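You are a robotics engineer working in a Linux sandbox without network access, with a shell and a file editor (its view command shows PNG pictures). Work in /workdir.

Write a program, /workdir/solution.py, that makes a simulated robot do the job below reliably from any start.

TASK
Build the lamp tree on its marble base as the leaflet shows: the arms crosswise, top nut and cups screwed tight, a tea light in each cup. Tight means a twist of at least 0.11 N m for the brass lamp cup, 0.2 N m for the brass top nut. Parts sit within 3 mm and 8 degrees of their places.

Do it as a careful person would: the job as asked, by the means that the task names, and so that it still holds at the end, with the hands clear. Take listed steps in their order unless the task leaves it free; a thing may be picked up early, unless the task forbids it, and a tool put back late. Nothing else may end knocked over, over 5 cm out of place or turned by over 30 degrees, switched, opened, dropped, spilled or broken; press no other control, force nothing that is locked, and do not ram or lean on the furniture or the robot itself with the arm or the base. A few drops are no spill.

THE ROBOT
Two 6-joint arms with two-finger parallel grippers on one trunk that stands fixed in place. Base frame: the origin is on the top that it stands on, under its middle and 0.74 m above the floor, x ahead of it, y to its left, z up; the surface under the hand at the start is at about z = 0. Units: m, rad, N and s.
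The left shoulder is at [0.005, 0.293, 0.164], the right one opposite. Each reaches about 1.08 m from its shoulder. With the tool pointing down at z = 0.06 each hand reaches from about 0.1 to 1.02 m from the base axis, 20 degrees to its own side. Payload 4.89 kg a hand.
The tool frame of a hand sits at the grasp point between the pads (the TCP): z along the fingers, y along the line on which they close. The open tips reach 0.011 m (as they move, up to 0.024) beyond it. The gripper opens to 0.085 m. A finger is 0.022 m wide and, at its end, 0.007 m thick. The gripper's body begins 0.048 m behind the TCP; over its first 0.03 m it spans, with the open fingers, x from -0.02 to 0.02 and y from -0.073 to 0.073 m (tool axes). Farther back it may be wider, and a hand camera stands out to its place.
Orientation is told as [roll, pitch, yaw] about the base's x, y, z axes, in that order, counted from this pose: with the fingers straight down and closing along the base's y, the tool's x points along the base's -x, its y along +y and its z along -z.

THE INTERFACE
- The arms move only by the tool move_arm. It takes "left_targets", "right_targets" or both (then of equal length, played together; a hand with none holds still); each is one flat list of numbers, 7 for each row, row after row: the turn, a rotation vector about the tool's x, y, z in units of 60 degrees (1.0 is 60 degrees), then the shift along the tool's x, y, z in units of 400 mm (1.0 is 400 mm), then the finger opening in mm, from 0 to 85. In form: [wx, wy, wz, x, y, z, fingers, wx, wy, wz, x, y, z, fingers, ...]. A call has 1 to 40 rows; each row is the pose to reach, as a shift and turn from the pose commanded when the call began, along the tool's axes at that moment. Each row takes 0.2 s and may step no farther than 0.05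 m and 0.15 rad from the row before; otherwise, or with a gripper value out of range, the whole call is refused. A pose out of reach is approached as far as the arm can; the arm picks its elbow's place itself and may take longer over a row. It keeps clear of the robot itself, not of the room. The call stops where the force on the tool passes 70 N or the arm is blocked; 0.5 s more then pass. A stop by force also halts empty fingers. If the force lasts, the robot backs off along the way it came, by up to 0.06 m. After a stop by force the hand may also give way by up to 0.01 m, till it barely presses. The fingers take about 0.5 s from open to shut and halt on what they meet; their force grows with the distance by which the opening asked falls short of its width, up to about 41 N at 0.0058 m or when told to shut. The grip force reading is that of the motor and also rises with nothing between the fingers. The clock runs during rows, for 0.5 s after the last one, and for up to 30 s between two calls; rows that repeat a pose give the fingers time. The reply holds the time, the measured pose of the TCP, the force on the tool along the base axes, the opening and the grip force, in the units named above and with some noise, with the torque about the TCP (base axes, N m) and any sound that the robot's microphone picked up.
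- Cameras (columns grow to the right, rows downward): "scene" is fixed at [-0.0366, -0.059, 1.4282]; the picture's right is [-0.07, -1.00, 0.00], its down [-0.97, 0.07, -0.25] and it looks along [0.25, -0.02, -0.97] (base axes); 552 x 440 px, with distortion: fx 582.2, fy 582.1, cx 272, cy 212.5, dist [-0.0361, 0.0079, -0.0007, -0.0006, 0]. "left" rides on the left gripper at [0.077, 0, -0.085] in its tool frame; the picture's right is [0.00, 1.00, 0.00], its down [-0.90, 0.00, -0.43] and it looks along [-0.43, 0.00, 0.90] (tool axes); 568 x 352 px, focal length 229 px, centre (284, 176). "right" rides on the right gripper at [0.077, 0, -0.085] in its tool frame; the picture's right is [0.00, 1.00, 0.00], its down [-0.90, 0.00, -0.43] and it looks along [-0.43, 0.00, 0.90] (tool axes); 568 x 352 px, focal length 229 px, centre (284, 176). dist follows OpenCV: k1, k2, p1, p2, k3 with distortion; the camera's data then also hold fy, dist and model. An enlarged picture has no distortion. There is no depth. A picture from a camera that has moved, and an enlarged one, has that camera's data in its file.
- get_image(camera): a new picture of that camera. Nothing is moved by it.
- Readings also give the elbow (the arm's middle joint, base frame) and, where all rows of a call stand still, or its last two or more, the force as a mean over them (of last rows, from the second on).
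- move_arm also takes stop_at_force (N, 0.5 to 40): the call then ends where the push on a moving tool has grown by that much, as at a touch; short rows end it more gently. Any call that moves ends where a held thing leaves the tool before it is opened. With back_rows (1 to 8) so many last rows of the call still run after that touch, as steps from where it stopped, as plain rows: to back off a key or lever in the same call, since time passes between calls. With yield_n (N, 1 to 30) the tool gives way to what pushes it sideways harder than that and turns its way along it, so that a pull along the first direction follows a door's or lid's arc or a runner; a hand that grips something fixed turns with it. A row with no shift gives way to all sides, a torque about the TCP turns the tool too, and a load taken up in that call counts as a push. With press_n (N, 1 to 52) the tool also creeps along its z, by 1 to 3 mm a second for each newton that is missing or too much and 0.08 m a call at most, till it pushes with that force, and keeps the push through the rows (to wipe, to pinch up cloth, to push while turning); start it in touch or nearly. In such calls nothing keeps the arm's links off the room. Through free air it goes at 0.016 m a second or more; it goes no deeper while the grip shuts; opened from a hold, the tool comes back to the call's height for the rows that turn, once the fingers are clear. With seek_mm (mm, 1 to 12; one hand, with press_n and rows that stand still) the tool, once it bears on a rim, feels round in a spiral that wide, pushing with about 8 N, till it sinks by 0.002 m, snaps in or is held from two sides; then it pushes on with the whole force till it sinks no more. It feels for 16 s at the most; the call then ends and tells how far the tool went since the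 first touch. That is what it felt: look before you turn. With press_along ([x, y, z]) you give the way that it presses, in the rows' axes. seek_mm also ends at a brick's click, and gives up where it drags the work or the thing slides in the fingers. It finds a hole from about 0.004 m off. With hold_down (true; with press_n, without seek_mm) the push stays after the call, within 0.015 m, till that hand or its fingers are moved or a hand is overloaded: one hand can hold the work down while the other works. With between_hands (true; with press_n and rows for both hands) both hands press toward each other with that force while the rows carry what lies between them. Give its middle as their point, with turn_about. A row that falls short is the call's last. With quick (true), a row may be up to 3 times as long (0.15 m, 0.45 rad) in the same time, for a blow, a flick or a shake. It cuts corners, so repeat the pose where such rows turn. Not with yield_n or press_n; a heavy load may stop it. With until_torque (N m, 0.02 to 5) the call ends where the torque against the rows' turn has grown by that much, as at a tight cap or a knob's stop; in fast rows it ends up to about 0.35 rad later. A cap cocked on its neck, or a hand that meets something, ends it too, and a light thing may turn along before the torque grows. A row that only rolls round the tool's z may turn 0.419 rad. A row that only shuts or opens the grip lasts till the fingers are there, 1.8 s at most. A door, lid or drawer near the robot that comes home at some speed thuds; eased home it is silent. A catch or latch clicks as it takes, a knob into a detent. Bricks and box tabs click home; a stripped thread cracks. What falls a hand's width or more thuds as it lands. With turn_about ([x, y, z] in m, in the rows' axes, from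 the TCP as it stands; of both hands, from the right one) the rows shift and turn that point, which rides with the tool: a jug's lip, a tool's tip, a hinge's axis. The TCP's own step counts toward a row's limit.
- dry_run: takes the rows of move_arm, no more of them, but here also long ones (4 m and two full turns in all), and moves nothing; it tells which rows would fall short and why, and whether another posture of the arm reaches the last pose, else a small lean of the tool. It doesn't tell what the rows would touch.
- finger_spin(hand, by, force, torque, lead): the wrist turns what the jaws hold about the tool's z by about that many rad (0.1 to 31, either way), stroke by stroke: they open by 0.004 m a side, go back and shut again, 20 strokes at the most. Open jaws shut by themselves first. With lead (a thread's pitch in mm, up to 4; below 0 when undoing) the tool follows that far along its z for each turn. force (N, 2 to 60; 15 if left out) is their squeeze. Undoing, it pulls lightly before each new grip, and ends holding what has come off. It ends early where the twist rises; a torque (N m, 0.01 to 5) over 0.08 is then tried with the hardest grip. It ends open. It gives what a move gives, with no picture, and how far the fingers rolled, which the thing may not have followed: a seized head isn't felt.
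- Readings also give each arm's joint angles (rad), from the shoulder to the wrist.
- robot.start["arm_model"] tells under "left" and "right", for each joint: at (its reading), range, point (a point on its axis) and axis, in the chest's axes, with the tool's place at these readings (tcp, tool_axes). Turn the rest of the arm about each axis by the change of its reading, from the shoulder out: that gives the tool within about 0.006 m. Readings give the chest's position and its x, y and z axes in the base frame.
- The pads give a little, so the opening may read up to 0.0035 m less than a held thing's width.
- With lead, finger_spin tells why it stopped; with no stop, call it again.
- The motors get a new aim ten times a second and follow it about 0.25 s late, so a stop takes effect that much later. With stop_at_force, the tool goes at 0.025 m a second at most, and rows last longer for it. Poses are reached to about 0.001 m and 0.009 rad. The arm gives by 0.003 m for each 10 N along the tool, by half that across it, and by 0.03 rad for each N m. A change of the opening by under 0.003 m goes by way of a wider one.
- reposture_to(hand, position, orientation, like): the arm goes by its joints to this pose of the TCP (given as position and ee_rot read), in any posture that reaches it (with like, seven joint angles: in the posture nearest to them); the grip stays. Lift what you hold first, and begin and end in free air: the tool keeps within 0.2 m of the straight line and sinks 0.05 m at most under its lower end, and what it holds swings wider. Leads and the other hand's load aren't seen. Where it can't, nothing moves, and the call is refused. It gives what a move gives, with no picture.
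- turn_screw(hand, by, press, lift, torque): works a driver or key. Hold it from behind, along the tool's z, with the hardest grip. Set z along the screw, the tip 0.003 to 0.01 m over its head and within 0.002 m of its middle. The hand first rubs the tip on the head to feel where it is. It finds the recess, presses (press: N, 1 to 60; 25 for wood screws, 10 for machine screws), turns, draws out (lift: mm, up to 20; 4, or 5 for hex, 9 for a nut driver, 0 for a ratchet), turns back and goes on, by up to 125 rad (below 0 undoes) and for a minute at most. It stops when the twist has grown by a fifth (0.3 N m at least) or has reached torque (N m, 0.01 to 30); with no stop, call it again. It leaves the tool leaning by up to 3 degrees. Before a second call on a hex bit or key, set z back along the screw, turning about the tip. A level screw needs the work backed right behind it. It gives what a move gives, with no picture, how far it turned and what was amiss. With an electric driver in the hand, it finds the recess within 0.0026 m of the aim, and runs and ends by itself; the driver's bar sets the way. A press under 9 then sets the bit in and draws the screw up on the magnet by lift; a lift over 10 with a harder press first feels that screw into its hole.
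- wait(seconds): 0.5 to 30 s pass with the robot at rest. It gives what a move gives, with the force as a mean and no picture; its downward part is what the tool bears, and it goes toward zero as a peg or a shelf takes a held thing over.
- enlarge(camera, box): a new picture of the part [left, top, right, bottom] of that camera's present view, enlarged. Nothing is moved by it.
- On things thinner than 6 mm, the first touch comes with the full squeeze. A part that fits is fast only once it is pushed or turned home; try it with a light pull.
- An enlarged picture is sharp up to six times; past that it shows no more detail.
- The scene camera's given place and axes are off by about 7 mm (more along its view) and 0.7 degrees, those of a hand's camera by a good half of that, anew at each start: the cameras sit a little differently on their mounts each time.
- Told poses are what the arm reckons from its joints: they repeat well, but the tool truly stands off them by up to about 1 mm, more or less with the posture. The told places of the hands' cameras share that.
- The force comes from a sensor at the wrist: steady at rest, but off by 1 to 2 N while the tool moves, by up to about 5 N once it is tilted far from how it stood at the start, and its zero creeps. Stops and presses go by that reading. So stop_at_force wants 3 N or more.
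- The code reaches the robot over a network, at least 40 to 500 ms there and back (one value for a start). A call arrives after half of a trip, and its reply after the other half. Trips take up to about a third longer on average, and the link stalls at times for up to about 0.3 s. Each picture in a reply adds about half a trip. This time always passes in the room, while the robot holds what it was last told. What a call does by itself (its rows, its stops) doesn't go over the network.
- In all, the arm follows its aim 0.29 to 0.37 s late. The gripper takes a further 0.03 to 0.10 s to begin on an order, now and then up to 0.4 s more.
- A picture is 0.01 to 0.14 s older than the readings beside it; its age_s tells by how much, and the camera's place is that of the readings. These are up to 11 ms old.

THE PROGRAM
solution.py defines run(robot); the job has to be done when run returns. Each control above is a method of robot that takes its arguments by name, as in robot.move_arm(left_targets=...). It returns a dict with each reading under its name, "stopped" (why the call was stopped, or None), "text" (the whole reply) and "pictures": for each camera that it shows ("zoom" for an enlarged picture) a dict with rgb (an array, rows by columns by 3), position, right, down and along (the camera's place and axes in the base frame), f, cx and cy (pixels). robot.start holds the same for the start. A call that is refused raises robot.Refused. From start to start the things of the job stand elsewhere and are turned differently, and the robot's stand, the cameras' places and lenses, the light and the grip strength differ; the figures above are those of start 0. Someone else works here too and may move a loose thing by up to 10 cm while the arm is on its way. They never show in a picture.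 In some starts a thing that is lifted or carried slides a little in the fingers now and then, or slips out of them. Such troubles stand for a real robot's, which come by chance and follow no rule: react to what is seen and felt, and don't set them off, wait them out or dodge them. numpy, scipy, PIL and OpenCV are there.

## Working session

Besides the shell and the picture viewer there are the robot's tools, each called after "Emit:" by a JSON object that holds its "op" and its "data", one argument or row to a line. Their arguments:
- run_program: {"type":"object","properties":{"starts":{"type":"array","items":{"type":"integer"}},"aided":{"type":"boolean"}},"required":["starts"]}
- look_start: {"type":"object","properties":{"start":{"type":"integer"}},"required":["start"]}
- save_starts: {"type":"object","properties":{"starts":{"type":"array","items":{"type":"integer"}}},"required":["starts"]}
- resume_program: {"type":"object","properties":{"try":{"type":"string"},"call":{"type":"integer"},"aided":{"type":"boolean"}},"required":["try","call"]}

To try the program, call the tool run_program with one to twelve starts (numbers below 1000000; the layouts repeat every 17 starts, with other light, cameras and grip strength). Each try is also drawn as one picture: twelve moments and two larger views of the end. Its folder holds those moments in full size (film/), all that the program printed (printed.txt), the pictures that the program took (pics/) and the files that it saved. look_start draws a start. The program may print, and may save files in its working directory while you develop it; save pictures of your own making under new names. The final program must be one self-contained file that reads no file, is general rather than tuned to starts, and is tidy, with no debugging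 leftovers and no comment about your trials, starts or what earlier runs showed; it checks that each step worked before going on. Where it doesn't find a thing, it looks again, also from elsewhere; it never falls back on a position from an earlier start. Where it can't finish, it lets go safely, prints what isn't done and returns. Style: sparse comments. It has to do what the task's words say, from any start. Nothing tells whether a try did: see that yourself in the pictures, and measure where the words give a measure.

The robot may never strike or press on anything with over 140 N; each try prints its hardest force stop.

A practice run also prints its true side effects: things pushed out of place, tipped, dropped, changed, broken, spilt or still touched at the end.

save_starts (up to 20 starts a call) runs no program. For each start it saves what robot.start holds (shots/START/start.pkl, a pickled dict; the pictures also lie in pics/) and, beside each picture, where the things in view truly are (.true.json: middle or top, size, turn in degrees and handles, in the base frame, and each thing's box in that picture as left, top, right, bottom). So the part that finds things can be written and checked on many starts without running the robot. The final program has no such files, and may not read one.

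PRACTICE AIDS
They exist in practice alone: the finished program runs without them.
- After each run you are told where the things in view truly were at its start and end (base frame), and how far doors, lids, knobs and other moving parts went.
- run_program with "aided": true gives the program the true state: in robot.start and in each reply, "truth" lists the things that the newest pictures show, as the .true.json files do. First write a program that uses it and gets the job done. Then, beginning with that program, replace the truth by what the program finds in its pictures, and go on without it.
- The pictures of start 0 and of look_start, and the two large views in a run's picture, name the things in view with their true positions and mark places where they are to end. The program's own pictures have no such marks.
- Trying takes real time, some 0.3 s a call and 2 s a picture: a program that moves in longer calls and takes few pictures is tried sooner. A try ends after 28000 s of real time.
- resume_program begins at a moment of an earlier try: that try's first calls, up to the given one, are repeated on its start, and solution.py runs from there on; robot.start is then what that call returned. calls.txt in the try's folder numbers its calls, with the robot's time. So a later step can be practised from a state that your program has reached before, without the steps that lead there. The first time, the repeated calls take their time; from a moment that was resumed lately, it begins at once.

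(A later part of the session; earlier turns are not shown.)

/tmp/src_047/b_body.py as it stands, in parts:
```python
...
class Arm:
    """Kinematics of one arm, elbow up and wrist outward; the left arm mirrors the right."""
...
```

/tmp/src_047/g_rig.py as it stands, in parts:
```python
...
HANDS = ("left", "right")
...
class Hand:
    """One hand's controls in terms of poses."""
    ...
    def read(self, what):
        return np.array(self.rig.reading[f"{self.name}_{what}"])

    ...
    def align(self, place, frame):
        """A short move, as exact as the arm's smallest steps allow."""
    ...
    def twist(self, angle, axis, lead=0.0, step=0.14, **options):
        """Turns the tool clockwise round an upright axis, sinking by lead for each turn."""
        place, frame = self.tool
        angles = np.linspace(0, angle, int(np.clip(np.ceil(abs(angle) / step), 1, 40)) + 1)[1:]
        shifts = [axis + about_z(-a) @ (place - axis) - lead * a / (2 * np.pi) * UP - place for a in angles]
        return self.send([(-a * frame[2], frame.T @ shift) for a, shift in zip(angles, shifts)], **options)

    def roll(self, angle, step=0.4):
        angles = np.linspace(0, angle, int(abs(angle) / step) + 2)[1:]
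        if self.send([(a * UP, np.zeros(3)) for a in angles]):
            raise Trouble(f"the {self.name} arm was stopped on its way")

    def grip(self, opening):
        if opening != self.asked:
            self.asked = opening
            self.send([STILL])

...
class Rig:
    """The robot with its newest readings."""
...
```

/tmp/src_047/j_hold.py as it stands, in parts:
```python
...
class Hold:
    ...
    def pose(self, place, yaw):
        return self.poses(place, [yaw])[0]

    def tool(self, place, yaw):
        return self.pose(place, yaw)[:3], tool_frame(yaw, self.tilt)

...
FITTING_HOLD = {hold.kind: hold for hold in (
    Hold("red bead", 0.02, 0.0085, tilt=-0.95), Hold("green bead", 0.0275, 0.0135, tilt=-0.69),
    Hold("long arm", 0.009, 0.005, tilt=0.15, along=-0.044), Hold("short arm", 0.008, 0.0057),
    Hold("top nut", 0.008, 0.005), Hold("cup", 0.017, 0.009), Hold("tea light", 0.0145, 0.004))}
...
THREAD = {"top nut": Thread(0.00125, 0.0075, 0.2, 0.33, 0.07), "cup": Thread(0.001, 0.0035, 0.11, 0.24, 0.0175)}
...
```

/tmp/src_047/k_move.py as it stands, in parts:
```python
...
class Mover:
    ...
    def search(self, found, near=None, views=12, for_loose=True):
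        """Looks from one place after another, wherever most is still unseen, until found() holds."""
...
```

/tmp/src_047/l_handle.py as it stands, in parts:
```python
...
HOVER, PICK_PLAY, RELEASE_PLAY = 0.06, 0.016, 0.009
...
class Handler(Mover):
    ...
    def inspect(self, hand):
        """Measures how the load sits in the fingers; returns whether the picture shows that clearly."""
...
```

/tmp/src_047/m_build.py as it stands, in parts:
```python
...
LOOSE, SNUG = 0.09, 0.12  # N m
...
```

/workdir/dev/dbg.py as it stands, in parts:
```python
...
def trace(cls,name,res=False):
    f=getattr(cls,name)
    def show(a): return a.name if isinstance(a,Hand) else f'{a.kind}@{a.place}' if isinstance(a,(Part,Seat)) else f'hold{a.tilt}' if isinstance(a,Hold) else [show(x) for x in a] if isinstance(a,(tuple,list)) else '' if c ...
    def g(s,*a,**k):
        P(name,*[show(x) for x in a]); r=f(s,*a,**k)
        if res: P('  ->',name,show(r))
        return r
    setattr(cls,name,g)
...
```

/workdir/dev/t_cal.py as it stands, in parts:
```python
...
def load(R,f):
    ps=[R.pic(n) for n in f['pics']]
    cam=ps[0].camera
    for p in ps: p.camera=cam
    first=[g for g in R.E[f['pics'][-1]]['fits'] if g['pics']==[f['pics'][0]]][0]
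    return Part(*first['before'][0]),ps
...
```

```bash
cd /workdir && sed -n 412,428p runs/047_start81/trace.txt | cut -c1-260; cat dev/r2.py; cat src/d_plan.py
```

```text
[1225.2 c816 p97]   fit basex1 pics[97] sup 0.88 at [0.267 0.033 0.   ] moved [-1.1  0.7  0. ] no truth 0.1s
[1225.2 c816 p97]   fit long armx3 pics[97] sup 0.72 at [0.267 0.033 0.072] moved [-0. -0.  0.] no truth 0.1s
[1225.2 c816 p97]   fit short armx2 pics[97] sup 0.65 at [0.267 0.033 0.142] moved [-0.  0. -0.] no truth 0.1s
[1234.6 c825 p99]   fit short armx1 pics[98, 99] sup 0.57 at [0.2692 0.0317 0.1412] moved [ 2.1 -1.3 -0.8] no truth 0.3s
[1234.6 c825 p99]   -> aim [np.float64(0.011), np.float64(-0.524), np.float64(2.094)]
[1236.1 c826 p99] inspect left
[1237.2 c828 p100]   fit cupx1 pics[100] sup 0.86 at [0.211  0.0683 0.192 ] moved [ 0.2  0.1 -0.8] no truth 0.1s
[1237.2 c828 p100]   fit cupx1 pics[100] sup 0.86 at [0.2111 0.0682 0.1919] moved [ 0.3  0.  -0.9] no truth 0.1s
[1237.2 c828 p100]   fit cupx1 pics[100] sup 0.85 at [0.2111 0.0682 0.1919] moved [ 0.3  0.  -0.9] no truth 0.1s
[1237.2 c828 p100]   fit cupx1 pics[100] sup 0.86 at [0.2111 0.0683 0.1919] moved [ 0.3  0.  -0.9] no truth 0.1s
[1237.2 c828 p100]   -> inspect True
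[1240.6 c830 p100] lower left 0.161 0.005
[1240.6 c831 p100]    mv left 12 {'stop_at_force': 4} [0.2111, 0.0679, 0.1908] [0.0, 0.003, -0.522] F [-2.1, 2.0, 1.6] T [-0.03, 0.11, 0.01] w 0.0452 21.6 | stopped in row 11 (left hand): the force on the tool changed by as much as was asked; the commanded pos
[1243.4 c832 p100]    wt [0.2111, 0.0678, 0.1908] [0.0, 0.003, -0.522] F [-2.0, 1.7, 1.4] T [-0.01, 0.12, 0.02] w 0.0452 22.0
[1244.4 c832 p100]   -> lower -0.0
[1246.8 c833 p100]   stroke 1.05 went 1.05 grip 21.6 F [-3.2 -0.7  0.9] T -0.01 False
[1249.7 c835 p100]   -> put True
for n in ('calibrate','search'): trace(Mover,n)
for n in ('pick','inspect','free_spot','set_down','bring_nearer','lower'): trace(Handler,n,True)
for n in ('install','aim','put','fasten','seated','look_at_seat','best_quarter'): trace(Builder,n,True)
def loud(cls,name,static=False):
    f=getattr(cls,name)
    def g(s,hand,*a,**k):
        old=D.verbose; D.verbose=hand.name
        try: return f(hand,*a,**k) if static else f(s,hand,*a,**k)
        finally: D.verbose=old
    setattr(cls,name,g)
loud(Handler,'lower')
_tg=Builder.tighten
def tg(hand,seat,end,felt):
    n=len(felt); keep=list(felt)
    class L(list):
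        def clear(s): P('   cleared',np.round(s,2).tolist()); list.clear(s)
    l=L(felt); r=_tg(hand,seat,end,l); felt[:]=l
    P('  tighten',seat.kind,r,'grip',hand.read('grasp_force'),'F',hand.read('ft_force'),np.round(l[n:],2).tolist()); return r
Builder.tighten=staticmethod(tg)
_tw=Hand.twist
def tw(s,angle,axis,lead=0.0,step=0.14,**o):
    a=s.rolled; r=_tw(s,angle,axis,lead,step,**o)
    if lead: P(f'  stroke {angle:.2f} went {s.rolled-a:.2f}','grip',s.read('grasp_force'),'F',s.read('ft_force'),'T',s.read('ft_torque')[2],bool(r))
    return r
Hand.twist=tw
def dump_truth(tag):
    r=D.rig.robot.get_image(camera='scene')
    for t in r.get('truth',[]):
        if t['name'] in NAMES or t['name'] in SHAPES: P('   T',tag,t['name'],t['centre'],'tilt',t.get('tilt'),'yaw',t.get('yaw'))
class Abort(Exception): pass
_ps=Builder.persist; D.troubles=0
def ps(s,step,tries=7):
    def st(m):
        if m: dump_truth('after')
        try: return step(m)
        except Trouble as t:
            P('TROUBLE',t,[f.name for f in traceback.extract_tb(t.__traceback__)][1:],[(h.name,h.pose,h.width) for h in s.hands]); D.troubles+=1
            if D.troubles>9: raise Abort()
            raise
    return _ps(s,st,tries)
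Builder.persist=ps
_mv=Rig.move
def mv(s,a):
    if s.reading['clock']>3600: raise Abort()
    return _mv(s,a)
Rig.move=mv
_run=run
def run(robot):
    try: _run(Spy(robot))
    except Exception: P(traceback.format_exc()); print(traceback.format_exc()[-300:])
    print('clock',D.rig.reading['clock'])
    finish()


# ---------------------------------------------------------------- clearance and routes
# A pose is (x, y, z, yaw, tilt).

def gap_to_prisms(points, prisms):
    x, y, yaw, half_x, half_y, radius, low, high, slope = prisms.T.astype(np.float32)
    dx, dy, z = points[..., 0:1] - x, points[..., 1:2] - y, points[..., 2:3]
    u, v = dx * np.cos(yaw) + dy * np.sin(yaw), dy * np.cos(yaw) - dx * np.sin(yaw)
    flat = np.hypot(np.maximum(abs(u) - half_x, 0), np.maximum(abs(v) - half_y, 0)) - radius
    gap = np.hypot(np.maximum(flat, 0), np.maximum(np.maximum(low - z, z - high), 0))
    over_wedge = np.where(slope > 0, (z - slope * (u + half_x)) / np.hypot(1, slope), 0)
    return np.maximum(gap, over_wedge).min(-1)


def gap_to_balls(points, centres, radii):
    centres = centres.astype(np.float32)
    squares = (points ** 2).sum(-1)[..., None] + (centres ** 2).sum(-1)[..., None, :]
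    squares -= 2 * points @ np.swapaxes(centres, -1, -2)
    return (np.sqrt(np.maximum(squares, 0)) - radii.astype(np.float32)).min(-1)


def between(a, b, step=0.015, angle=0.06):
    """Evenly spaced poses after a, up to and including b."""
    a, b = np.asarray(a, float), np.asarray(b, float)
    count = np.ceil(max(np.linalg.norm(b[:3] - a[:3]) / step, np.linalg.norm(b[3:] - a[3:]) / angle, 1))
    return a + np.outer(np.arange(1, count + 1) / count, b - a)


class Space:
    """What one arm, with given balls at its tool, has to keep clear of."""

    LINK_MARGIN, HAND_TO_SHOULDER = 0.01, 0.018

    def __init__(self, arm, tool_balls, prisms, balls, bounds):
        self.arm, self.tool_balls, self.balls, self.bounds = arm, tool_balls, balls, bounds
        self.prisms = np.array(prisms or [prism((9, 9))])
        # The shoulder's housing sweeps low over the table, so a tree near it bars all that lies beyond.
        pans, housing = np.arange(1.5, -3, -0.05), 6
        centres, radii = arm.link_balls(np.outer(pans, [1, 0, 0, 0, 0, 0]))
        barred = gap_to_prisms(centres[:, housing], self.prisms) < radii[housing] + self.LINK_MARGIN + 0.004
        self.least_pan = pans[barred].max(initial=-4)

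    def slack(self, poses):
        """The least clearance of each pose; -1 where it is out of reach."""
        poses = np.atleast_2d(poses)
        if len(poses) > 300:
            return np.concatenate([self.slack(poses[i:i + 300]) for i in range(0, len(poses), 300)])
        return self.slack_at(poses[:, :3], tool_frame(poses[:, 3], poses[:, 4]))

    def slack_at(self, places, frames):
        q = self.arm.solve(places, frames)
        reached = q[:, 0] > self.least_pan
        result = np.full(len(places), -1.0)
        if not reached.any():
            return result
        links, link_radii = self.arm.link_balls(q[reached])
        tool = places[reached, None] + self.tool_balls[:, :3] @ np.swapaxes(frames[reached], 1, 2)
        foot, trunk, wrist = 4, 17, 29
        points = np.concatenate([links[:, foot:], tool], 1).astype(np.float32)
        radii = np.concatenate([link_radii[foot:] + self.LINK_MARGIN, self.tool_balls[:, 3]])
        gap = np.minimum(gap_to_prisms(points, self.prisms), gap_to_balls(points, self.balls[:, :3], self.balls[:, 3]))
        right, left, back = self.bounds
        gap = np.minimum.reduce([gap, points[..., 1] - right, left - points[..., 1], back - points[..., 0]])
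        gap = np.minimum(gap, points[..., 2] + np.where(radii < 0.013, 0.015, 0))
        outer = slice(wrist - foot, None)
        gap[:, outer] = np.minimum(gap[:, outer], gap_to_balls(points[:, outer], links[:, :trunk], link_radii[:trunk]))
        hand = slice(len(link_radii) - foot, None)
        guarded = link_radii[:wrist] + self.HAND_TO_SHOULDER * (np.arange(wrist) < trunk)
        gap[:, hand] = np.minimum(gap[:, hand], gap_to_balls(points[:, hand], links[:, :wrist], guarded))
        result[reached] = (gap - radii).min(1)
        return result

    def route(self, start, goal, wanted):
        """Corner poses of a way from start to goal that keeps the wanted clearance except near its ends; or None."""
        start, goal = np.array(start, float), np.array(goal, float)
        first, last = self.slack([start, goal])
        first = 0 if first == -1 else first
        if last < min(0, first) - 0.002:
            return None
        joints = [self.arm.solve(pose[:3], tool_frame(*pose[3:]), margin=-1) for pose in (start, goal)]
        unwinding = np.nan_to_num((joints[1] - joints[0]) @ [1, 0, 0, 0, 0, -1]) * self.arm.flip[1]
        goal[3] = start[3] + unwinding + wrap(goal[3] - start[3] - unwinding)

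        def free_share(a, b):
            poses = between(a, b)
            need = np.minimum.reduce([np.full(len(poses), wanted)] + [
                slack - 0.002 + 0.12 * np.linalg.norm(poses[:, :3] - end[:3], axis=1)
                for slack, end in ((first, start), (last, goal))])
            return np.logical_and.accumulate(self.slack(poses) >= need).mean()

        def lifted(pose, z):
            return np.r_[pose[:2], max(pose[2], z), pose[3:]]

        for z in (0, 0.1, 0.15, 0.2, 0.25, 0.3, 0.36):
            corners = [start, lifted(start, z), lifted(goal, z), goal]
            if all(free_share(a, b) == 1 for a, b in zip(corners, corners[1:])):
                return shorten(corners, free_share)
        corners = search_route(start, goal, free_share)
        return shorten(corners, free_share) if corners else None


def shorten(corners, free_share):
    kept, i = [], 0
    while i < len(corners) - 1:
        i = next(j for j in range(len(corners) - 1, i, -1) if j == i + 1 or free_share(corners[i], corners[j]) == 1)
        kept.append(corners[i])
    return kept


def search_route(start, goal, free_share):
    """Grows a random tree from either end until the two meet."""
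    random = np.random.default_rng(0)
    scale = np.array([1, 1, 1, 0.08, 0.25])
    low = np.minimum(start, goal) - [0.15, 0.15, 0, 0.7, 0.3]
    high = np.maximum(start, goal) + [0.25, 0.15, 0.15, 0.7, 0.3]
    trees = [[[start]], [[goal]]]

    def grow(tree, aim):
        branch = tree[np.argmin(np.linalg.norm((np.array([branch[-1] for branch in tree]) - aim) * scale, axis=1))]
        share = free_share(branch[-1], aim)
        if share > 0:
            tree.append(branch + [branch[-1] + (aim - branch[-1]) * (share if share == 1 else 0.8 * share)])
        return share

    for attempt in range(800):
        grown, other = trees[attempt % 2], trees[1 - attempt % 2]
        if grow(grown, random.uniform(low, high)) > 0 and grow(other, grown[-1][-1]) == 1:
            return trees[0][-1] + trees[1][-1][-2::-1]
    return None
```

```bash
cd /workdir && ls runs/047_start81/pics | grep -E "^(83[0-9]|9[0-4][0-9])_.*png"; sed -n 890,910p runs/047_start81/calls.txt; cat src/c_parts.py | sed -n 1,90p
```

```text
890 1340.0 s move_arm
891 1341.9 s move_arm
892 1343.0 s wait
893 1343.9 s move_arm
894 1345.0 s wait
895 1345.9 s move_arm
896 1346.9 s wait
897 1347.9 s move_arm
898 1349.0 s move_arm
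899 1352.7 s move_arm
900 1354.8 s move_arm
901 1356.7 s move_arm
902 1357.7 s wait
903 1358.7 s move_arm
904 1359.7 s wait
905 1360.7 s move_arm
906 1361.7 s wait
907 1362.8 s move_arm
908 1366.8 s move_arm
909 1367.9 s move_arm
910 1369.6 s move_arm


# ---------------------------------------------------------------- shapes (origin at the middle of the foot)

class Solid:
    """A profile of (distance from the axis, height), swept round a circle or, with half sizes, round a rectangle.

    A hollow one hides nothing; a shiny one mirrors the felt and shows no edges while it stands upright.
    """

    GRID = 0.0001

    def __init__(self, profile, half=None, at=(0, 0, 0), hollow=False, shiny=False, spacing=0.0013):
        self.profile = profile = np.array(profile, float) / 1000
        self.half, self.at = half and np.array(half) / 1000, np.array(at) / 1000
        self.hollow, self.shiny = hollow, shiny
        if half:
            signs = np.array([[1, 1], [-1, 1], [-1, -1], [1, -1]])
            flat = signs * (self.half + profile[:, :1, None])
        else:
            angles = np.arange(48) * np.pi / 24
            flat = profile[:, :1, None] * np.c_[np.cos(angles), np.sin(angles)]
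        self.rings = self.at + np.dstack([flat, np.broadcast_to(profile[:, 1:], flat.shape[:2])])
        self._list_edges(spacing)
        self.low = profile.min(0) - 3 * self.GRID
        cells = np.round((profile - self.low) / self.GRID).astype(np.int32)
        section = cv2.fillPoly(np.zeros(cells.max(0)[::-1] + 4, np.uint8), [cells], 1)
        self.section = cv2.erode(section, np.ones((5, 5)), borderValue=0).astype(bool)

    def _list_edges(self, spacing):
        corner = self.rings
        beside = np.roll(corner, -1, 1)
        normal = unit(np.cross(beside[1:] - corner[:-1], corner[1:] - beside[:-1]))
        below, above = np.concatenate([normal[-1:], normal]), np.concatenate([normal, normal[:1]])
        groups = [(corner[1:-1], beside[1:-1], below[1:-1], above[1:-1]),
                  (corner[:-1], corner[1:], np.roll(normal, 1, 1), normal)]
        first, last, one, other = (np.concatenate([group[i].reshape(-1, 3) for group in groups]) for i in range(4))
        ends = np.cumsum(np.linalg.norm(last - first, axis=1))
        marks = np.arange(spacing / 2, ends[-1], spacing)
        edge = np.searchsorted(ends, marks)
        self.points = last[edge] - (ends[edge] - marks)[:, None] * unit(last - first)[edge]
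        self.tangents, self.faces = unit(last - first)[edge], np.stack([one[edge], other[edge]])
        self.crease = (self.faces[0] * self.faces[1]).sum(1) < np.cos(0.6)

    def edges(self, eye):
        """Points and directions of the creases and outlines that face the eye."""
        facing = (self.faces * (eye - self.points)).sum(2) > 0
        shown = (facing[0] != facing[1]) | (facing[0] & self.crease)
        return self.points[shown], self.tangents[shown]

    def blocks(self, starts, rays):
        """Which of the rays run through the solid."""
        with np.errstate(divide="ignore", invalid="ignore"):
            bounds = (np.array([self.rings.min((0, 1)), self.rings.max((0, 1))])[:, None] - starts) / rays
        enters, leaves = np.maximum(bounds.min(0).max(1), 0.0006), bounds.max(0).min(1)
        crossing = (enters < leaves) & (not self.hollow)
        steps = enters[crossing, None] + (leaves - enters)[crossing, None] * np.linspace(0, 1, 40)
        crossing[crossing] = self.contains(starts[crossing, None] + steps[..., None] * rays[crossing, None]).any(1)
        return crossing

    def contains(self, points):
        x, y, z = np.moveaxis(points - self.at, -1, 0)
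        out = np.hypot(x, y) if self.half is None else np.maximum(abs(x) - self.half[0], abs(y) - self.half[1])
        rows, columns = self.section.shape
        row = np.clip((z - self.low[1]) / self.GRID + 0.5, 0, rows - 1).astype(int)
        column = np.clip((out - self.low[0]) / self.GRID + 0.5, 6 * (self.low[0] < 0), columns - 1).astype(int)
        return self.section[row, column]


def block(half, height, spacing):
    """A box; sizes in mm. Rounded edges show a little below the true top."""
    return Solid([(-min(half), 0), (0, 0), (0, height), (-min(half), height)], half, spacing=spacing)


def bead(girth, height, neck=12.0, collar=3.5, band=2.0, proud=0.15):
    """A barrel with a collar at each end and a band round its middle; sizes in mm."""
    middle, sag = height / 2, girth - proud - neck
    arc = ((middle - collar) ** 2 + sag ** 2) / (2 * sag)
    belly = [(neck + sag - arc + np.sqrt(arc ** 2 - (z - middle) ** 2), z) for z in np.linspace(collar, middle - band, 6)]
    lower = [(8.8, middle), (8.85, 1.05), (9.9, 0), (13.5, 0), (13.5, collar), *belly, (girth, middle - band)]
    return [Solid(lower + [(r, height - z) for r, z in lower[::-1]])]


def bar(half_length):
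    stud = [(0, 15), (2.85, 15), (2.93, 22.2), (2.1, 23.1), (0, 23.1)]
    hole = Solid([(0.3, 14.9), (0, 14.9), (0, 14.85)], (6, 6), hollow=True)
    return [block((half_length + 0.1, 15.1), 14.2, 0.003), hole] + [
        Solid(stud, at=(side * (half_length - 16), 0, 0), spacing=0.0008) for side in (-1, 1)]
```

```bash
cd /workdir && sed -n 90,183p src/c_parts.py; cat > /tmp/show81.py <<'E'
import pickle,cv2,numpy as np
L=pickle.load(open('runs/047_start81/log.pkl','rb'))['log']
ims=[]
for e in L:
    if e['n'] in (101,102,105,109):
        im=cv2.imdecode(e['data']['rgb'],1)[...,::-1]
        ims.append(cv2.resize(im,(568,352)))
cv2.imwrite('/tmp/v81.png',np.vstack([np.hstack(ims[:2]),np.hstack(ims[2:4])]))
E
python3 /tmp/show81.py
```

```text
SHAPES = {
    "base": [block((65.1, 65.1), 30.5, 0.005),
             Solid([(-5.9, 32), (0, 32), (0, 154.2), (-1.6, 156.2), (-5.9, 156.2)], (5.92, 5.92), spacing=0.0017),
             Solid([(0, 156.2), (3.9, 156.2), (3.9, 166.8), (3, 168.2), (0, 168.2)], spacing=0.001)],
    "red bead": bead(20.95, 40),
    "green bead": bead(17.9, 55),
    "long arm": bar(116),
    "short arm": bar(84),
    "top nut": [Solid([(0, 0), (13.45, 0), (13.5, 13.8), (6, 19), (8.9, 21.4), (10.15, 24), (10.4, 26.5),
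                       (9.9, 29.3), (8.4, 32), (6, 34.1), (2.9, 35.5), (1.25, 45.6), (0, 46)])],
    "cup": [Solid([(0, 0), (12, 0), (12, 10), (22.3, 11), (22.55, 23), (20.75, 23), (20.4, 13), (0, 13)])],
    "tea light": [Solid([(0, 0), (19, 0), (19.05, 17.9), (0, 17.9)], shiny=True)] + [
        Solid([(rim, 17.85), (rim, 17.9), (0, 17.9)], hollow=True) for rim in (18.25, 19.05)],
}

HEIGHT = {kind: max(solid.rings[..., 2].max() for solid in solids) for kind, solids in SHAPES.items()}
WIDTH = {kind: 2 * solids[0].rings[..., 1].max() for kind, solids in SHAPES.items()}
BAR_REACH = {"long arm": 0.116, "short arm": 0.084}
SLAB_HALF, SLAB_TOP, POST_HALF, TIP_TOP = 0.065, 0.032, 0.006, 0.168
BAR_HALF, BAR_TOP, STUD_INSET, CUP_FLOOR = 0.015, 0.015, 0.016, 0.013


def prism(middle, half=(0, 0), yaw=0.0, radius=0.0, low=0.0, high=0.0, slope=0.0):
    """An upright obstacle with rounded corners; with a slope it rises as a wedge along its x."""
    return [middle[0], middle[1], yaw, half[0], half[1], radius, low, high, slope]


class Part:
    def __init__(self, kind, place, frame=np.eye(3)):
        self.kind, self.place, self.frame = kind, np.array(place, float), np.array(frame, float)

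    @classmethod
    def resting(cls, kind, middle, frame):
        """A part that lies on the table."""
        part = cls(kind, np.zeros(3), frame)
        part.place = np.r_[middle[:2] - part.middle[:2], -part.lowest]
        return part

    @property
    def middle(self):
        return self.at([0, 0, HEIGHT[self.kind] / 2])

    @property
    def lowest(self):
        return self.at(SHAPES[self.kind][0].rings)[..., 2].min()

    @property
    def lean(self):
        return np.arccos(np.clip(self.frame[2, 2], -1, 1))

    @property
    def upright(self):
        return self.lean < 0.25

    def flipped(self):
        return Part(self.kind, self.at([0, 0, HEIGHT[self.kind]]), self.frame * [1, -1, -1])

    def copy(self):
        return Part(self.kind, self.place, self.frame)

    def at(self, points):
        return self.place + np.asarray(points, float) @ self.frame.T

    def surroundings(self, margin):
        points = self.at(np.vstack([solid.rings.reshape(-1, 3) for solid in SHAPES[self.kind]]))
        return points[:, None] + margin * np.array([[1, 0, 0], [0, 1, 0], [-1, 0, 0], [0, -1, 0]])

    def balls(self):
        """Balls (x, y, z, radius) in the part's own frame that cover it."""
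        if self.kind in BAR_REACH:
            end = BAR_REACH[self.kind] - 0.009
            return np.array([[x, y, 0.009, 0.012] for x in np.linspace(-end, end, 15) for y in (-0.006, 0.006)])
        radius, height = WIDTH[self.kind] / 2, HEIGHT[self.kind]
        if height > 1.2 * radius:
            return np.array([[0, 0, z, radius] for z in (0.75 * radius, height - 0.75 * radius)])
        ring = np.arange(8) * np.pi / 4
        return np.array([[(radius - 0.01) * np.cos(a), (radius - 0.01) * np.sin(a), height / 2, 0.012] for a in ring])

    def prisms(self):
        z, yaw = self.place[2], heading(self.frame)
        if self.kind == "base":
            return [prism(self.place, (SLAB_HALF, SLAB_HALF), yaw, high=z + SLAB_TOP),
                    prism(self.place, (POST_HALF, POST_HALF), yaw, high=z + TIP_TOP)]
        corners = self.at(np.vstack([solid.rings.reshape(-1, 3) for solid in SHAPES[self.kind][:1]]))
        low, high = corners[:, 2].min(), corners[:, 2].max()
        if self.kind in BAR_REACH:
            studs = [prism(self.stud(side), radius=0.003, low=high, high=high + 0.009) for side in (-1, 1)]
            return [prism(self.place, (BAR_REACH[self.kind], BAR_HALF), yaw, low=low, high=high + 0.001)] + studs
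        radius = np.linalg.norm((corners - self.middle)[:, :2], axis=1).max()
        return [prism(self.middle, radius=radius, low=low, high=high)]

    def stud(self, side):
        return self.at([side * (BAR_REACH[self.kind] - STUD_INSET), 0, BAR_TOP])
```

View /tmp/v81.png

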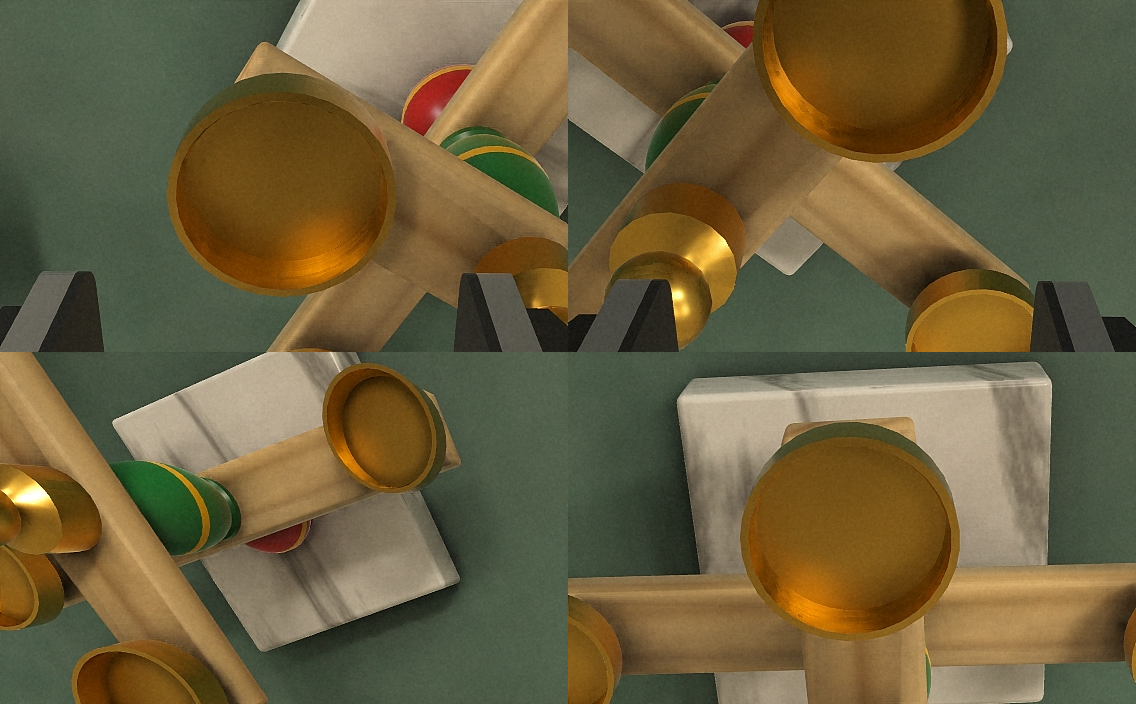

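```bash
cd /workdir && cat > dev/r5.py <<'E'

def run(robot):
    start = dict(robot.start)
    start["pictures"] = {}
    for name in HANDS:
        r = robot.get_image(camera=name); start["pictures"][name] = r["pictures"][name]
    print([k for k in start])
    def truth(tag):
        r = robot.get_image(camera="left")
        T = [t for t in r.get("truth", []) if t["name"] in ("marble lamp base", "short lamp arm")]
        C = [t for t in r.get("truth", []) if t["name"] == "brass lamp cup"]
        C = sorted(C, key=lambda t: np.linalg.norm(np.array(t["centre"])[:2] - [0.2115, 0.0678]))[:1]
        print(tag, [(t["name"][:6], np.round(t["centre"], 4).tolist(), t.get("yaw"), t.get("tilt")) for t in T + C])
    class R: pass
    rig = Rig.__new__(Rig); rig.robot, rig.reading, rig.settled = robot, start, True
    hand = Hand.__new__(Hand); hand.rig, hand.name, hand.load = rig, "left", None
    hand.asked = FITTING_HOLD["cup"].width - 0.0035
    def show(tag):
        print(tag, hand.read("position"), hand.read("ee_rot"), "F", hand.read("ft_force"), "T", hand.read("ft_torque"), hand.width, hand.read("grasp_force"))
        truth("    ")
    show("start")
    axis = np.array([0.2115, 0.0678, 0.157])
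    for i in range(5):
        print(hand.twist(0.42, axis, THREAD["cup"].pitch, until_torque=SNUG)); show(f"turn {i}")
E
dev/mk.sh dev/r5.py; sed -n 1,60p src/j_hold.py
```

```text
# ---------------------------------------------------------------- holds and seats

ALL_YAWS = np.arange(-np.pi, np.pi, np.pi / 24)


class Hold:
    """How the fingers take a part: they touch it at a height along it, at some depth behind their tips.

    The hand's tilt and the part's lean are those at picking up; both are less by turning at setting down.
    Endwise, a part that lies on its side is taken by its two ends.
    """

    def __init__(self, kind, height, depth, tilt=0.0, along=0.0, aside=0.0, lean=0.0, turning=0.0, endwise=False):
        self.kind, self.tilt, self.lean = kind, tilt, lean
        self.width, self.spin = (HEIGHT[kind], np.pi / 2) if endwise else (WIDTH[kind], 0.0)
        self.touch = np.array([along, 0, height])
        self.foot = tool_frame(0.0, tilt) @ [aside, 0, fingertip(self.width) - depth] - self.part_frame(0.0) @ self.touch
        self.level = -Part(kind, np.zeros(3), self.part_frame(0.0)).lowest
        self.turned = Hold(kind, height, depth, tilt - turning, along, aside, lean - turning) if turning else self

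    def part_frame(self, yaw):
        return tipped(yaw + self.spin, self.lean)

    def poses(self, place, yaws):
        """The hand's poses for the part with its foot at that place."""
        return np.c_[place - about_z(yaws) @ self.foot, yaws, np.full(len(yaws), self.tilt)]

    def pose(self, place, yaw):
        return self.poses(place, [yaw])[0]

    def tool(self, place, yaw):
        return self.pose(place, yaw)[:3], tool_frame(yaw, self.tilt)

    def yaws(self, part):
        """The hand's yaws that fit the way the part lies."""
        if self.kind in BAR_REACH:
            return heading(part.frame) + np.array([0, np.pi])
        if abs(np.sin(self.lean)) < 0.2:
            return ALL_YAWS
        return np.arctan2(part.frame[1:2, 2], part.frame[0, 2]) + np.pi * (self.lean > 0) - self.spin


# The beads and the long arm are held so that the post passes beside the hand.
FITTING_HOLD = {hold.kind: hold for hold in (
    Hold("red bead", 0.02, 0.0085, tilt=-0.95), Hold("green bead", 0.0275, 0.0135, tilt=-0.69),
    Hold("long arm", 0.009, 0.005, tilt=0.15, along=-0.044), Hold("short arm", 0.008, 0.0057),
    Hold("top nut", 0.008, 0.005), Hold("cup", 0.017, 0.009), Hold("tea light", 0.0145, 0.004))}
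# Where each round part is widest: the middle of that band and half its height.
BAND = {"red bead": (0.02, 0.003), "green bead": (0.0275, 0.003), "top nut": (0.007, 0.006), "cup": (0.017, 0.005),
        "tea light": (0.009, 0.008)}
END_DEPTH = {"red bead": 0.005, "green bead": 0.004, "tea light": -0.003}
FINGER_HALF, GREATEST_TURN = 0.011, 1.8


def toppled_hold(kind, tilt, lean, turning):
    """The hold that gets most of a toppled part's band between the pads and keeps the fingertips off the table."""
    height, half = BAND[kind]
    aside, depth = np.array(list(product(np.arange(-0.008, 0.0081, 0.001), np.arange(-0.002, 0.0121, 0.001)))).T
```

Emit:
{"op": "resume_program", "data": {
  "try": "047_start81",
  "call": 907,
  "aided": true
}}

```text
start 81: the program ran to its end; ended at 1370 s after 13 calls; force stops 0; side effects: lamp cup is still touched; picture: runs/048_start81/film.png
truly, at the start (base frame, m): marble lamp base middle [0.269, 0.032, 0.084], turned -116.0 degrees; red bead middle [0.316, 0.165, 0.02], turned 3.0 degrees; long lamp arm middle [0.472, 0.158, 0.012], turned -100.0 degrees; tea light middle [0.422, -0.122, 0.009], turned 45.0 degrees; tea light middle [0.282, -0.363, 0.009], turned 129.0 degrees; green bead middle [0.318, 0.242, 0.028], turned -18.0 degrees; short lamp arm middle [0.391, 0.329, 0.012], turned 166.0 degrees; tea light middle [0.495, -0.113, 0.009], turned -175.0 degrees; brass lamp cup middle [0.192, -0.155, 0.012], turned -129.0 degrees; brass lamp cup middle [0.467, -0.008, 0.012], turned -176.0 degrees; brass lamp cup middle [0.446, -0.199, 0.012], turned -3.0 degrees; brass lamp cup middle [0.573, -0.296, 0.012], turned -127.0 degrees; brass top nut middle [0.554, 0.248, 0.023], turned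 91.0 degrees; lamp tree leaflet middle [0.635, 0.0, 0.133], turned -90.0 degrees
truly, at the end (base frame, m): marble lamp base middle [0.263, 0.038, 0.084], turned -120.0 degrees; red bead middle [0.263, 0.038, 0.052], turned -3.0 degrees; long lamp arm middle [0.263, 0.038, 0.084], turned -124.0 degrees; tea light middle [0.422, -0.122, 0.009], turned 45.0 degrees; tea light middle [0.282, -0.363, 0.009], turned 129.0 degrees; green bead middle [0.262, 0.037, 0.115], turned -27.0 degrees; short lamp arm middle [0.263, 0.038, 0.154], turned 145.0 degrees; tea light middle [0.143, -0.302, 0.009], turned -127.0 degrees; tea light middle [0.495, -0.113, 0.009], turned -175.0 degrees; brass lamp cup middle [0.207, 0.077, 0.169], turned 57.0 degrees; brass lamp cup middle [0.207, -0.045, 0.099], turned 14.0 degrees; brass lamp cup middle [0.318, 0.121, 0.099], turned 152.0 degrees; brass lamp cup middle [0.318, -0.002, 0.168], turned 154.0 degrees; brass top nut middle [0.263, 0.038, 0.18], turned 146.0 degrees; yellow pot middle [0.255, 0.463, 0.009], turned -90.0 degrees; lamp tree leaflet middle [0.635, 0.0, 0.133], turned -90.0 degrees
['stopped', 'text', 'clock', 'left_position', 'left_ee_rot', 'left_ft_force', 'left_mean force', 'left_ft_torque', 'left_grip_width', 'left_grasp_force', 'left_joint angles', 'left_elbow', 'right_position', 'right_ee_rot', 'right_ft_force', 'right_mean force', 'right_ft_torque', 'right_grip_width', 'right_grasp_force', 'right_joint angles', 'right_elbow', "left joints allow a turn about the tool's z of", 'chest position', 'chest axes', 'truth', 'pictures', 'arm_model']
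start [0.2102 0.0685 0.1871] [0.    0.    0.518] F [-4.6  6.5  1.6] T [ 0.05  0.31 -0.07] 0.0452 6.7
     [('marble', [0.264, 0.033, 0.084], -116.0, 0), ('short ', [0.264, 0.033, 0.153], 152.0, 0), ('brass ', [0.204, 0.065, 0.169], 175.0, 0)]
None
turn 0 [0.2117 0.0665 0.1872] [-0.003 -0.003  0.103] F [-1.  -1.9  0.1] T [-0.13  0.25 -0.01] 0.0447 6.6
     [('marble', [0.264, 0.033, 0.084], -116.0, 0), ('short ', [0.264, 0.033, 0.153], 152.0, 0), ('brass ', [0.204, 0.065, 0.169], 153.0, 0)]
None
turn 1 [0.2122 0.0655 0.187 ] [-0.011 -0.007 -0.314] F [ 1.3 -5.5  0.9] T [-0.02  0.11  0.02] 0.0447 7.0
     [('marble', [0.263, 0.034, 0.084], -117.0, 0), ('short ', [0.263, 0.034, 0.153], 150.0, 0), ('brass ', [0.205, 0.068, 0.169], 129.0, 0)]
None
turn 2 [0.2109 0.0661 0.1871] [-0.007 -0.007 -0.735] F [ 1.8 -5.1  0.2] T [-0.14  0.12  0.01] 0.0447 6.9
     [('marble', [0.263, 0.035, 0.084], -117.0, 0), ('short ', [0.263, 0.035, 0.153], 148.0, 0), ('brass ', [0.205, 0.071, 0.169], 104.0, 0)]
None
turn 3 [0.2089 0.0669 0.1869] [-0.01  -0.002 -1.159] F [-3.5 -0.9  0.5] T [-0.09  0.19  0.01] 0.0447 7.3
     [('marble', [0.263, 0.036, 0.084], -118.0, 0), ('short ', [0.263, 0.036, 0.153], 146.0, 0), ('brass ', [0.206, 0.074, 0.169], 80.0, 0)]
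None
turn 4 [0.2075 0.0693 0.1872] [-0.016  0.    -1.576] F [-9.1  0.9  2.3] T [-0.09  0.29  0.09] 0.0447 7.3
     [('marble', [0.263, 0.038, 0.084], -120.0, 0), ('short ', [0.263, 0.038, 0.154], 145.0, 0), ('brass ', [0.207, 0.077, 0.169], 57.0, 0)]
```

```bash
cd /workdir && grep -n "THREAD\b" src/j_hold.py | head; sed -n 60,147p src/j_hold.py; cat > dev/r5.py <<'E'

def run(robot):
    np.set_printoptions(precision=1, suppress=True, linewidth=200)
    start = dict(robot.start)
    def truth():
        r = robot.get_image(camera="left")
        T = [t for t in r.get("truth", []) if t["name"] in ("marble lamp base",)]
        return [(np.round(t["centre"][:2], 4).tolist(), t.get("yaw")) for t in T]
    rig = Rig.__new__(Rig); rig.robot, rig.reading, rig.settled = robot, start, True
    hand = Hand.__new__(Hand); hand.rig, hand.name, hand.load = rig, "left", None
    hand.arm = Arm("left", start)
    hold = FITTING_HOLD["cup"]; pitch = THREAD["cup"].pitch
    hand.asked = hold.width - 0.0035
    def centred(axis):
        place, frame = hand.tool
        return axis + frame[:, 1] * (frame[:, 1] @ (place - axis))
    def strokes(axis, variant, sign, n):
        out = []
        for i in range(n):
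            yaw = -0.524 + sign * 1.047
            hand.grip(hold.width + RELEASE_PLAY)
            hand.roll(hand.pose[3] - yaw)
            hand.align(*hold.tool(axis, yaw))
            f0 = hand.read("ft_force")
            hand.grip(hold.width - 0.0035)
            f1 = hand.read("ft_force") - f0
            if variant: axis = centred(axis)
            hand.twist(sign * 2.094, hand.tool[0] if variant == 2 else axis, pitch, until_torque=SNUG)
            f2 = hand.read("ft_force") - f0
            if variant: axis = centred(axis)
            out.append(f"{np.linalg.norm(f1[:2]):.1f}/{np.linalg.norm(f2[:2]):.1f}")
        print("v", variant, sign, " ".join(out), "axis", axis[:2] * 1000, truth())
        return axis
    axis = strokes(np.array([0.204, 0.065, 0.157]), 1, -1, 4)
    for variant in (0, 1, 2):
        for sign, off in ((-1, [0.0012, 0, 0]), (1, [0, 0.0012, 0])):
            a = strokes(axis + off, variant, sign, 4)
            if variant: axis = a
        if not variant: axis = strokes(axis, 1, -1, 2)
E
dev/mk.sh dev/r5.py
```

```text
95:THREAD = {"top nut": Thread(0.00125, 0.0075, 0.2, 0.33, 0.07), "cup": Thread(0.001, 0.0035, 0.11, 0.24, 0.0175)}
104:        self.standing_out = THREAD[kind].length if kind in THREAD else 0.0
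    aside, depth = np.array(list(product(np.arange(-0.008, 0.0081, 0.001), np.arange(-0.002, 0.0121, 0.001)))).T
    band = np.outer(np.linspace(-half, half, 9), tool_frame(0.0, tilt - lean)[2])
    merit = np.clip(np.minimum(FINGER_HALF - abs(aside + band[:, :1]), depth - band[:, 2:]), 0, 0.005).mean(0)
    for less, clearance in ((0, 0.002), (turning, 0.0)):
        touch = Part.resting(kind, np.zeros(3), tipped(0.0, lean - less)).at([0, 0, height])[2]
        x, _, z = tool_frame(0.0, tilt - less)[2]
        merit -= 2 * np.maximum(clearance - (touch - aside * x - FINGER_HALF * abs(x) + depth * z), 0)
    best = np.argmax(merit)
    return Hold(kind, height, depth[best], tilt, 0.0, aside[best], lean, turning)


def righting_holds(kind, lean):
    """Holds that bring a toppled part upright, or as near to that as the hand can turn."""
    turning = min(abs(lean), GREATEST_TURN)
    for high, sign in product((0.47, 0.4), (np.sign(lean), -np.sign(lean))):
        high = min(high * turning, 0.78)
        yield toppled_hold(kind, high if sign > 0 else high - turning, sign * abs(lean), sign * turning)


def shifting_holds(part):
    """Holds that serve to stand a part up or to bring it to a better place, the best first."""
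    kind, tilts = part.kind, (0, -0.3, 0.3, -0.6, 0.6, -0.9, 0.9)
    if not part.upright:
        yield from righting_holds(kind, part.lean)
        yield from (toppled_hold(kind, tilt, sign * part.lean, 0.0) for tilt, sign in product(tilts, (1, -1)))
        for tilt, sign in product(tilts, (1, -1)) if kind in END_DEPTH else ():
            yield Hold(kind, HEIGHT[kind] / 2, END_DEPTH[kind], tilt, lean=sign * np.pi / 2, endwise=True)
        return
    height = {"red bead": 0.02, "green bead": 0.0275, "cup": 0.017, "tea light": 0.012}.get(kind, 0.011)
    for tilt, along in product(tilts, (0, -0.045, 0.045) if kind in BAR_REACH else (0,)):
        depth = min(0.012, (height - 0.003 - 0.007 * abs(np.sin(tilt))) / np.cos(tilt))
        yield Hold(kind, height, depth, tilt, along, 0.004 * np.sign(tilt))


Thread = namedtuple("Thread", "pitch length needed ample step")
THREAD = {"top nut": Thread(0.00125, 0.0075, 0.2, 0.33, 0.07), "cup": Thread(0.001, 0.0035, 0.11, 0.24, 0.0175)}
POST_LEVELS = {"red bead": 0.032, "long arm": 0.072, "green bead": 0.087, "short arm": 0.142, "top nut": 0.157}


class Seat:
    """Where a part belongs: on which guide (the post, a stud or a cup), and how deep below that guide's top."""

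    def __init__(self, kind, guide, height, depth, along=0.0, yaws=None):
        self.kind, self.guide, self.height, self.depth, self.along, self.turns = kind, guide, height, depth, along, yaws
        self.standing_out = THREAD[kind].length if kind in THREAD else 0.0
        self.clear = max(depth, HEIGHT[kind]) + 0.03
        self.part, self.tried = None, False

    @property
    def place(self):
        return np.r_[self.guide.at([self.along, 0, 0])[:2], self.height]

    @property
    def entry(self):
        return self.place + self.depth * UP

    @property
    def yaws(self):
        return ALL_YAWS if self.turns is None else heading(self.guide.frame) + np.array(self.turns)

    def ring(self, radius):
        """Points round the guide's top."""
        rim = about_z(np.arange(8) * np.pi / 4) @ [radius, 0, 0]
        return np.vstack([self.entry + rim + 0.001 * UP, self.entry + rim - 0.007 * UP])

    def stand_in(self):
        return Part(self.kind, self.place, about_z(self.yaws[0]))


def on_post(kind, base, quarter):
    """quarter tells along which of the slab's edges the long arm runs."""
    turns = np.pi / 2 * (quarter + (kind == "short arm")) + np.array([0, np.pi]) if kind in BAR_REACH else None
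    return Seat(kind, base, POST_LEVELS[kind], TIP_TOP - POST_LEVELS[kind], yaws=turns)


def on_stud(arm, side):
    return Seat("cup", arm, arm.place[2] + BAR_TOP, HEIGHT[arm.kind] - BAR_TOP, side * (BAR_REACH[arm.kind] - STUD_INSET))


def in_cup(cup):
    return Seat("tea light", cup, cup.place[2] + CUP_FLOOR, HEIGHT["cup"] - CUP_FLOOR)


def planned_seats(base, quarter):
    """All seats in the leaflet's order, with stand-ins for their guides."""
    posts = [on_post(kind, base, quarter) for kind in POST_LEVELS]
    studs = [on_stud(seat.stand_in(), side) for seat in posts if seat.kind in BAR_REACH for side in (-1, 1)]
    return posts + studs + [in_cup(seat.stand_in()) for seat in studs]
```

Emit:
{"op": "resume_program", "data": {
  "try": "047_start81",
  "call": 907,
  "aided": true
}}

```text
start 81: the program ran to its end; ended at 1709 s after 230 calls; force stops 0; side effects: lamp cup is still touched; picture: runs/049_start81/film.png
truly, at the start (base frame, m): marble lamp base middle [0.269, 0.032, 0.084], turned -116.0 degrees; red bead middle [0.316, 0.165, 0.02], turned 3.0 degrees; long lamp arm middle [0.472, 0.158, 0.012], turned -100.0 degrees; tea light middle [0.422, -0.122, 0.009], turned 45.0 degrees; tea light middle [0.282, -0.363, 0.009], turned 129.0 degrees; green bead middle [0.318, 0.242, 0.028], turned -18.0 degrees; short lamp arm middle [0.391, 0.329, 0.012], turned 166.0 degrees; tea light middle [0.495, -0.113, 0.009], turned -175.0 degrees; brass lamp cup middle [0.192, -0.155, 0.012], turned -129.0 degrees; brass lamp cup middle [0.467, -0.008, 0.012], turned -176.0 degrees; brass lamp cup middle [0.446, -0.199, 0.012], turned -3.0 degrees; brass lamp cup middle [0.573, -0.296, 0.012], turned -127.0 degrees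; brass top nut middle [0.554, 0.248, 0.023], turned 91.0 degrees; lamp tree leaflet middle [0.635, 0.0, 0.133], turned -90.0 degrees
truly, at the end (base frame, m): marble lamp base middle [0.261, 0.036, 0.084], turned -119.0 degrees; red bead middle [0.262, 0.036, 0.052], turned 0.0 degrees; long lamp arm middle [0.261, 0.036, 0.083], turned -120.0 degrees; tea light middle [0.422, -0.122, 0.009], turned 45.0 degrees; tea light middle [0.282, -0.363, 0.009], turned 129.0 degrees; green bead middle [0.261, 0.035, 0.114], turned -22.0 degrees; short lamp arm middle [0.261, 0.036, 0.153], turned 151.0 degrees; tea light middle [0.143, -0.302, 0.009], turned -127.0 degrees; tea light middle [0.495, -0.113, 0.009], turned -175.0 degrees; brass lamp cup middle [0.201, 0.068, 0.17], turned 28.0 degrees; brass lamp cup middle [0.211, -0.051, 0.099], turned 18.0 degrees; brass lamp cup middle [0.311, 0.122, 0.099], turned 155.0 degrees; brass lamp cup middle [0.321, 0.003, 0.168], turned 161.0 degrees; brass top nut middle [0.261, 0.036, 0.18], turned 155.0 degrees; yellow pot middle [0.255, 0.463, 0.009], turned -90.0 degrees; lamp tree leaflet middle [0.635, 0.0, 0.133], turned -90.0 degrees
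v 1 -1 1.6/3.5 8.4/4.9 0.5/0.6 4.0/0.8 axis [201.8  65.4] [([0.263, 0.036], -117.0)]
v 0 -1 3.2/6.9 7.3/9.4 8.2/9.1 7.3/8.2 axis [203.   65.4] [([0.263, 0.036], -117.0)]
v 0 1 6.2/4.5 2.0/3.6 5.0/7.8 3.3/7.4 axis [201.8  66.6] [([0.261, 0.036], -118.0)]
v 1 -1 0.8/3.1 2.9/3.2 axis [200.   65.7] [([0.261, 0.036], -118.0)]
v 1 -1 0.4/0.8 2.8/3.1 0.1/0.6 0.8/0.2 axis [200.7  66.1] [([0.261, 0.036], -118.0)]
v 1 1 0.9/3.5 0.6/0.3 0.3/0.5 1.0/0.8 axis [200.9  67.5] [([0.261, 0.036], -118.0)]
v 2 -1 2.0/0.7 0.6/0.1 1.4/0.5 0.6/0.4 axis [201.1  67.4] [([0.261, 0.036], -118.0)]
v 2 1 1.4/0.3 1.9/0.9 0.2/0.7 0.1/0.5 axis [201.3  68.9] [([0.261, 0.036], -119.0)]
```

```bash
cd /workdir && grep -n "twist(" src/*.py && python3 - <<'E'
import re,glob,numpy as np
G=[]
for f in sorted(glob.glob('runs/04[57]_start*/trace.txt')):
    k=None
    for l in open(f):
        if ' fasten ' in l and '->' not in l and 'TROUBLE' not in l: k='nut' if 'nut' in l else 'cup'
        m=re.search(r'stroke .* grip ([\d.]+)',l)
        if m and k: G.append((float(m.group(1)),k,f.split('/')[1]))
G.sort(); print(G[:12], len(G))
E
python3 - <<'E'
import sys; sys.path.insert(0,'/workdir/dev')
from ed import sub
import inspect; print(inspect.getsource(sub))
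E
```

```text
src/g_rig.py:121:    def twist(self, angle, axis, lead=0.0, step=0.14, **options):
src/m_build.py:150:            hand.twist(approach.swing / 2, seat.place, THREAD[seat.kind].pitch, until_torque=SNUG)
src/m_build.py:217:            if hand.twist(thread.step, seat.place):
src/m_build.py:253:                snug = hand.twist(approach.swing, seat.place, thread.pitch, until_torque=SNUG) or left < 0
[(0.5, 'cup', '047_start81'), (5.7, 'nut', '047_start81'), (6.1, 'nut', '047_start82'), (6.2, 'cup', '047_start81'), (6.3, 'cup', '045_start504'), (6.3, 'cup', '047_start81'), (6.3, 'cup', '047_start81'), (6.5, 'nut', '047_start81'), (6.5, 'nut', '047_start81'), (6.6, 'nut', '047_start81'), (6.7, 'cup', '047_start81'), (6.7, 'cup', '047_start81')] 1008
def sub(f,a,b,n=1):
    f='/workdir/'+f; s=open(f).read(); assert a in s,(f,a); open(f,'w').write(s.replace(a,b,n))
```

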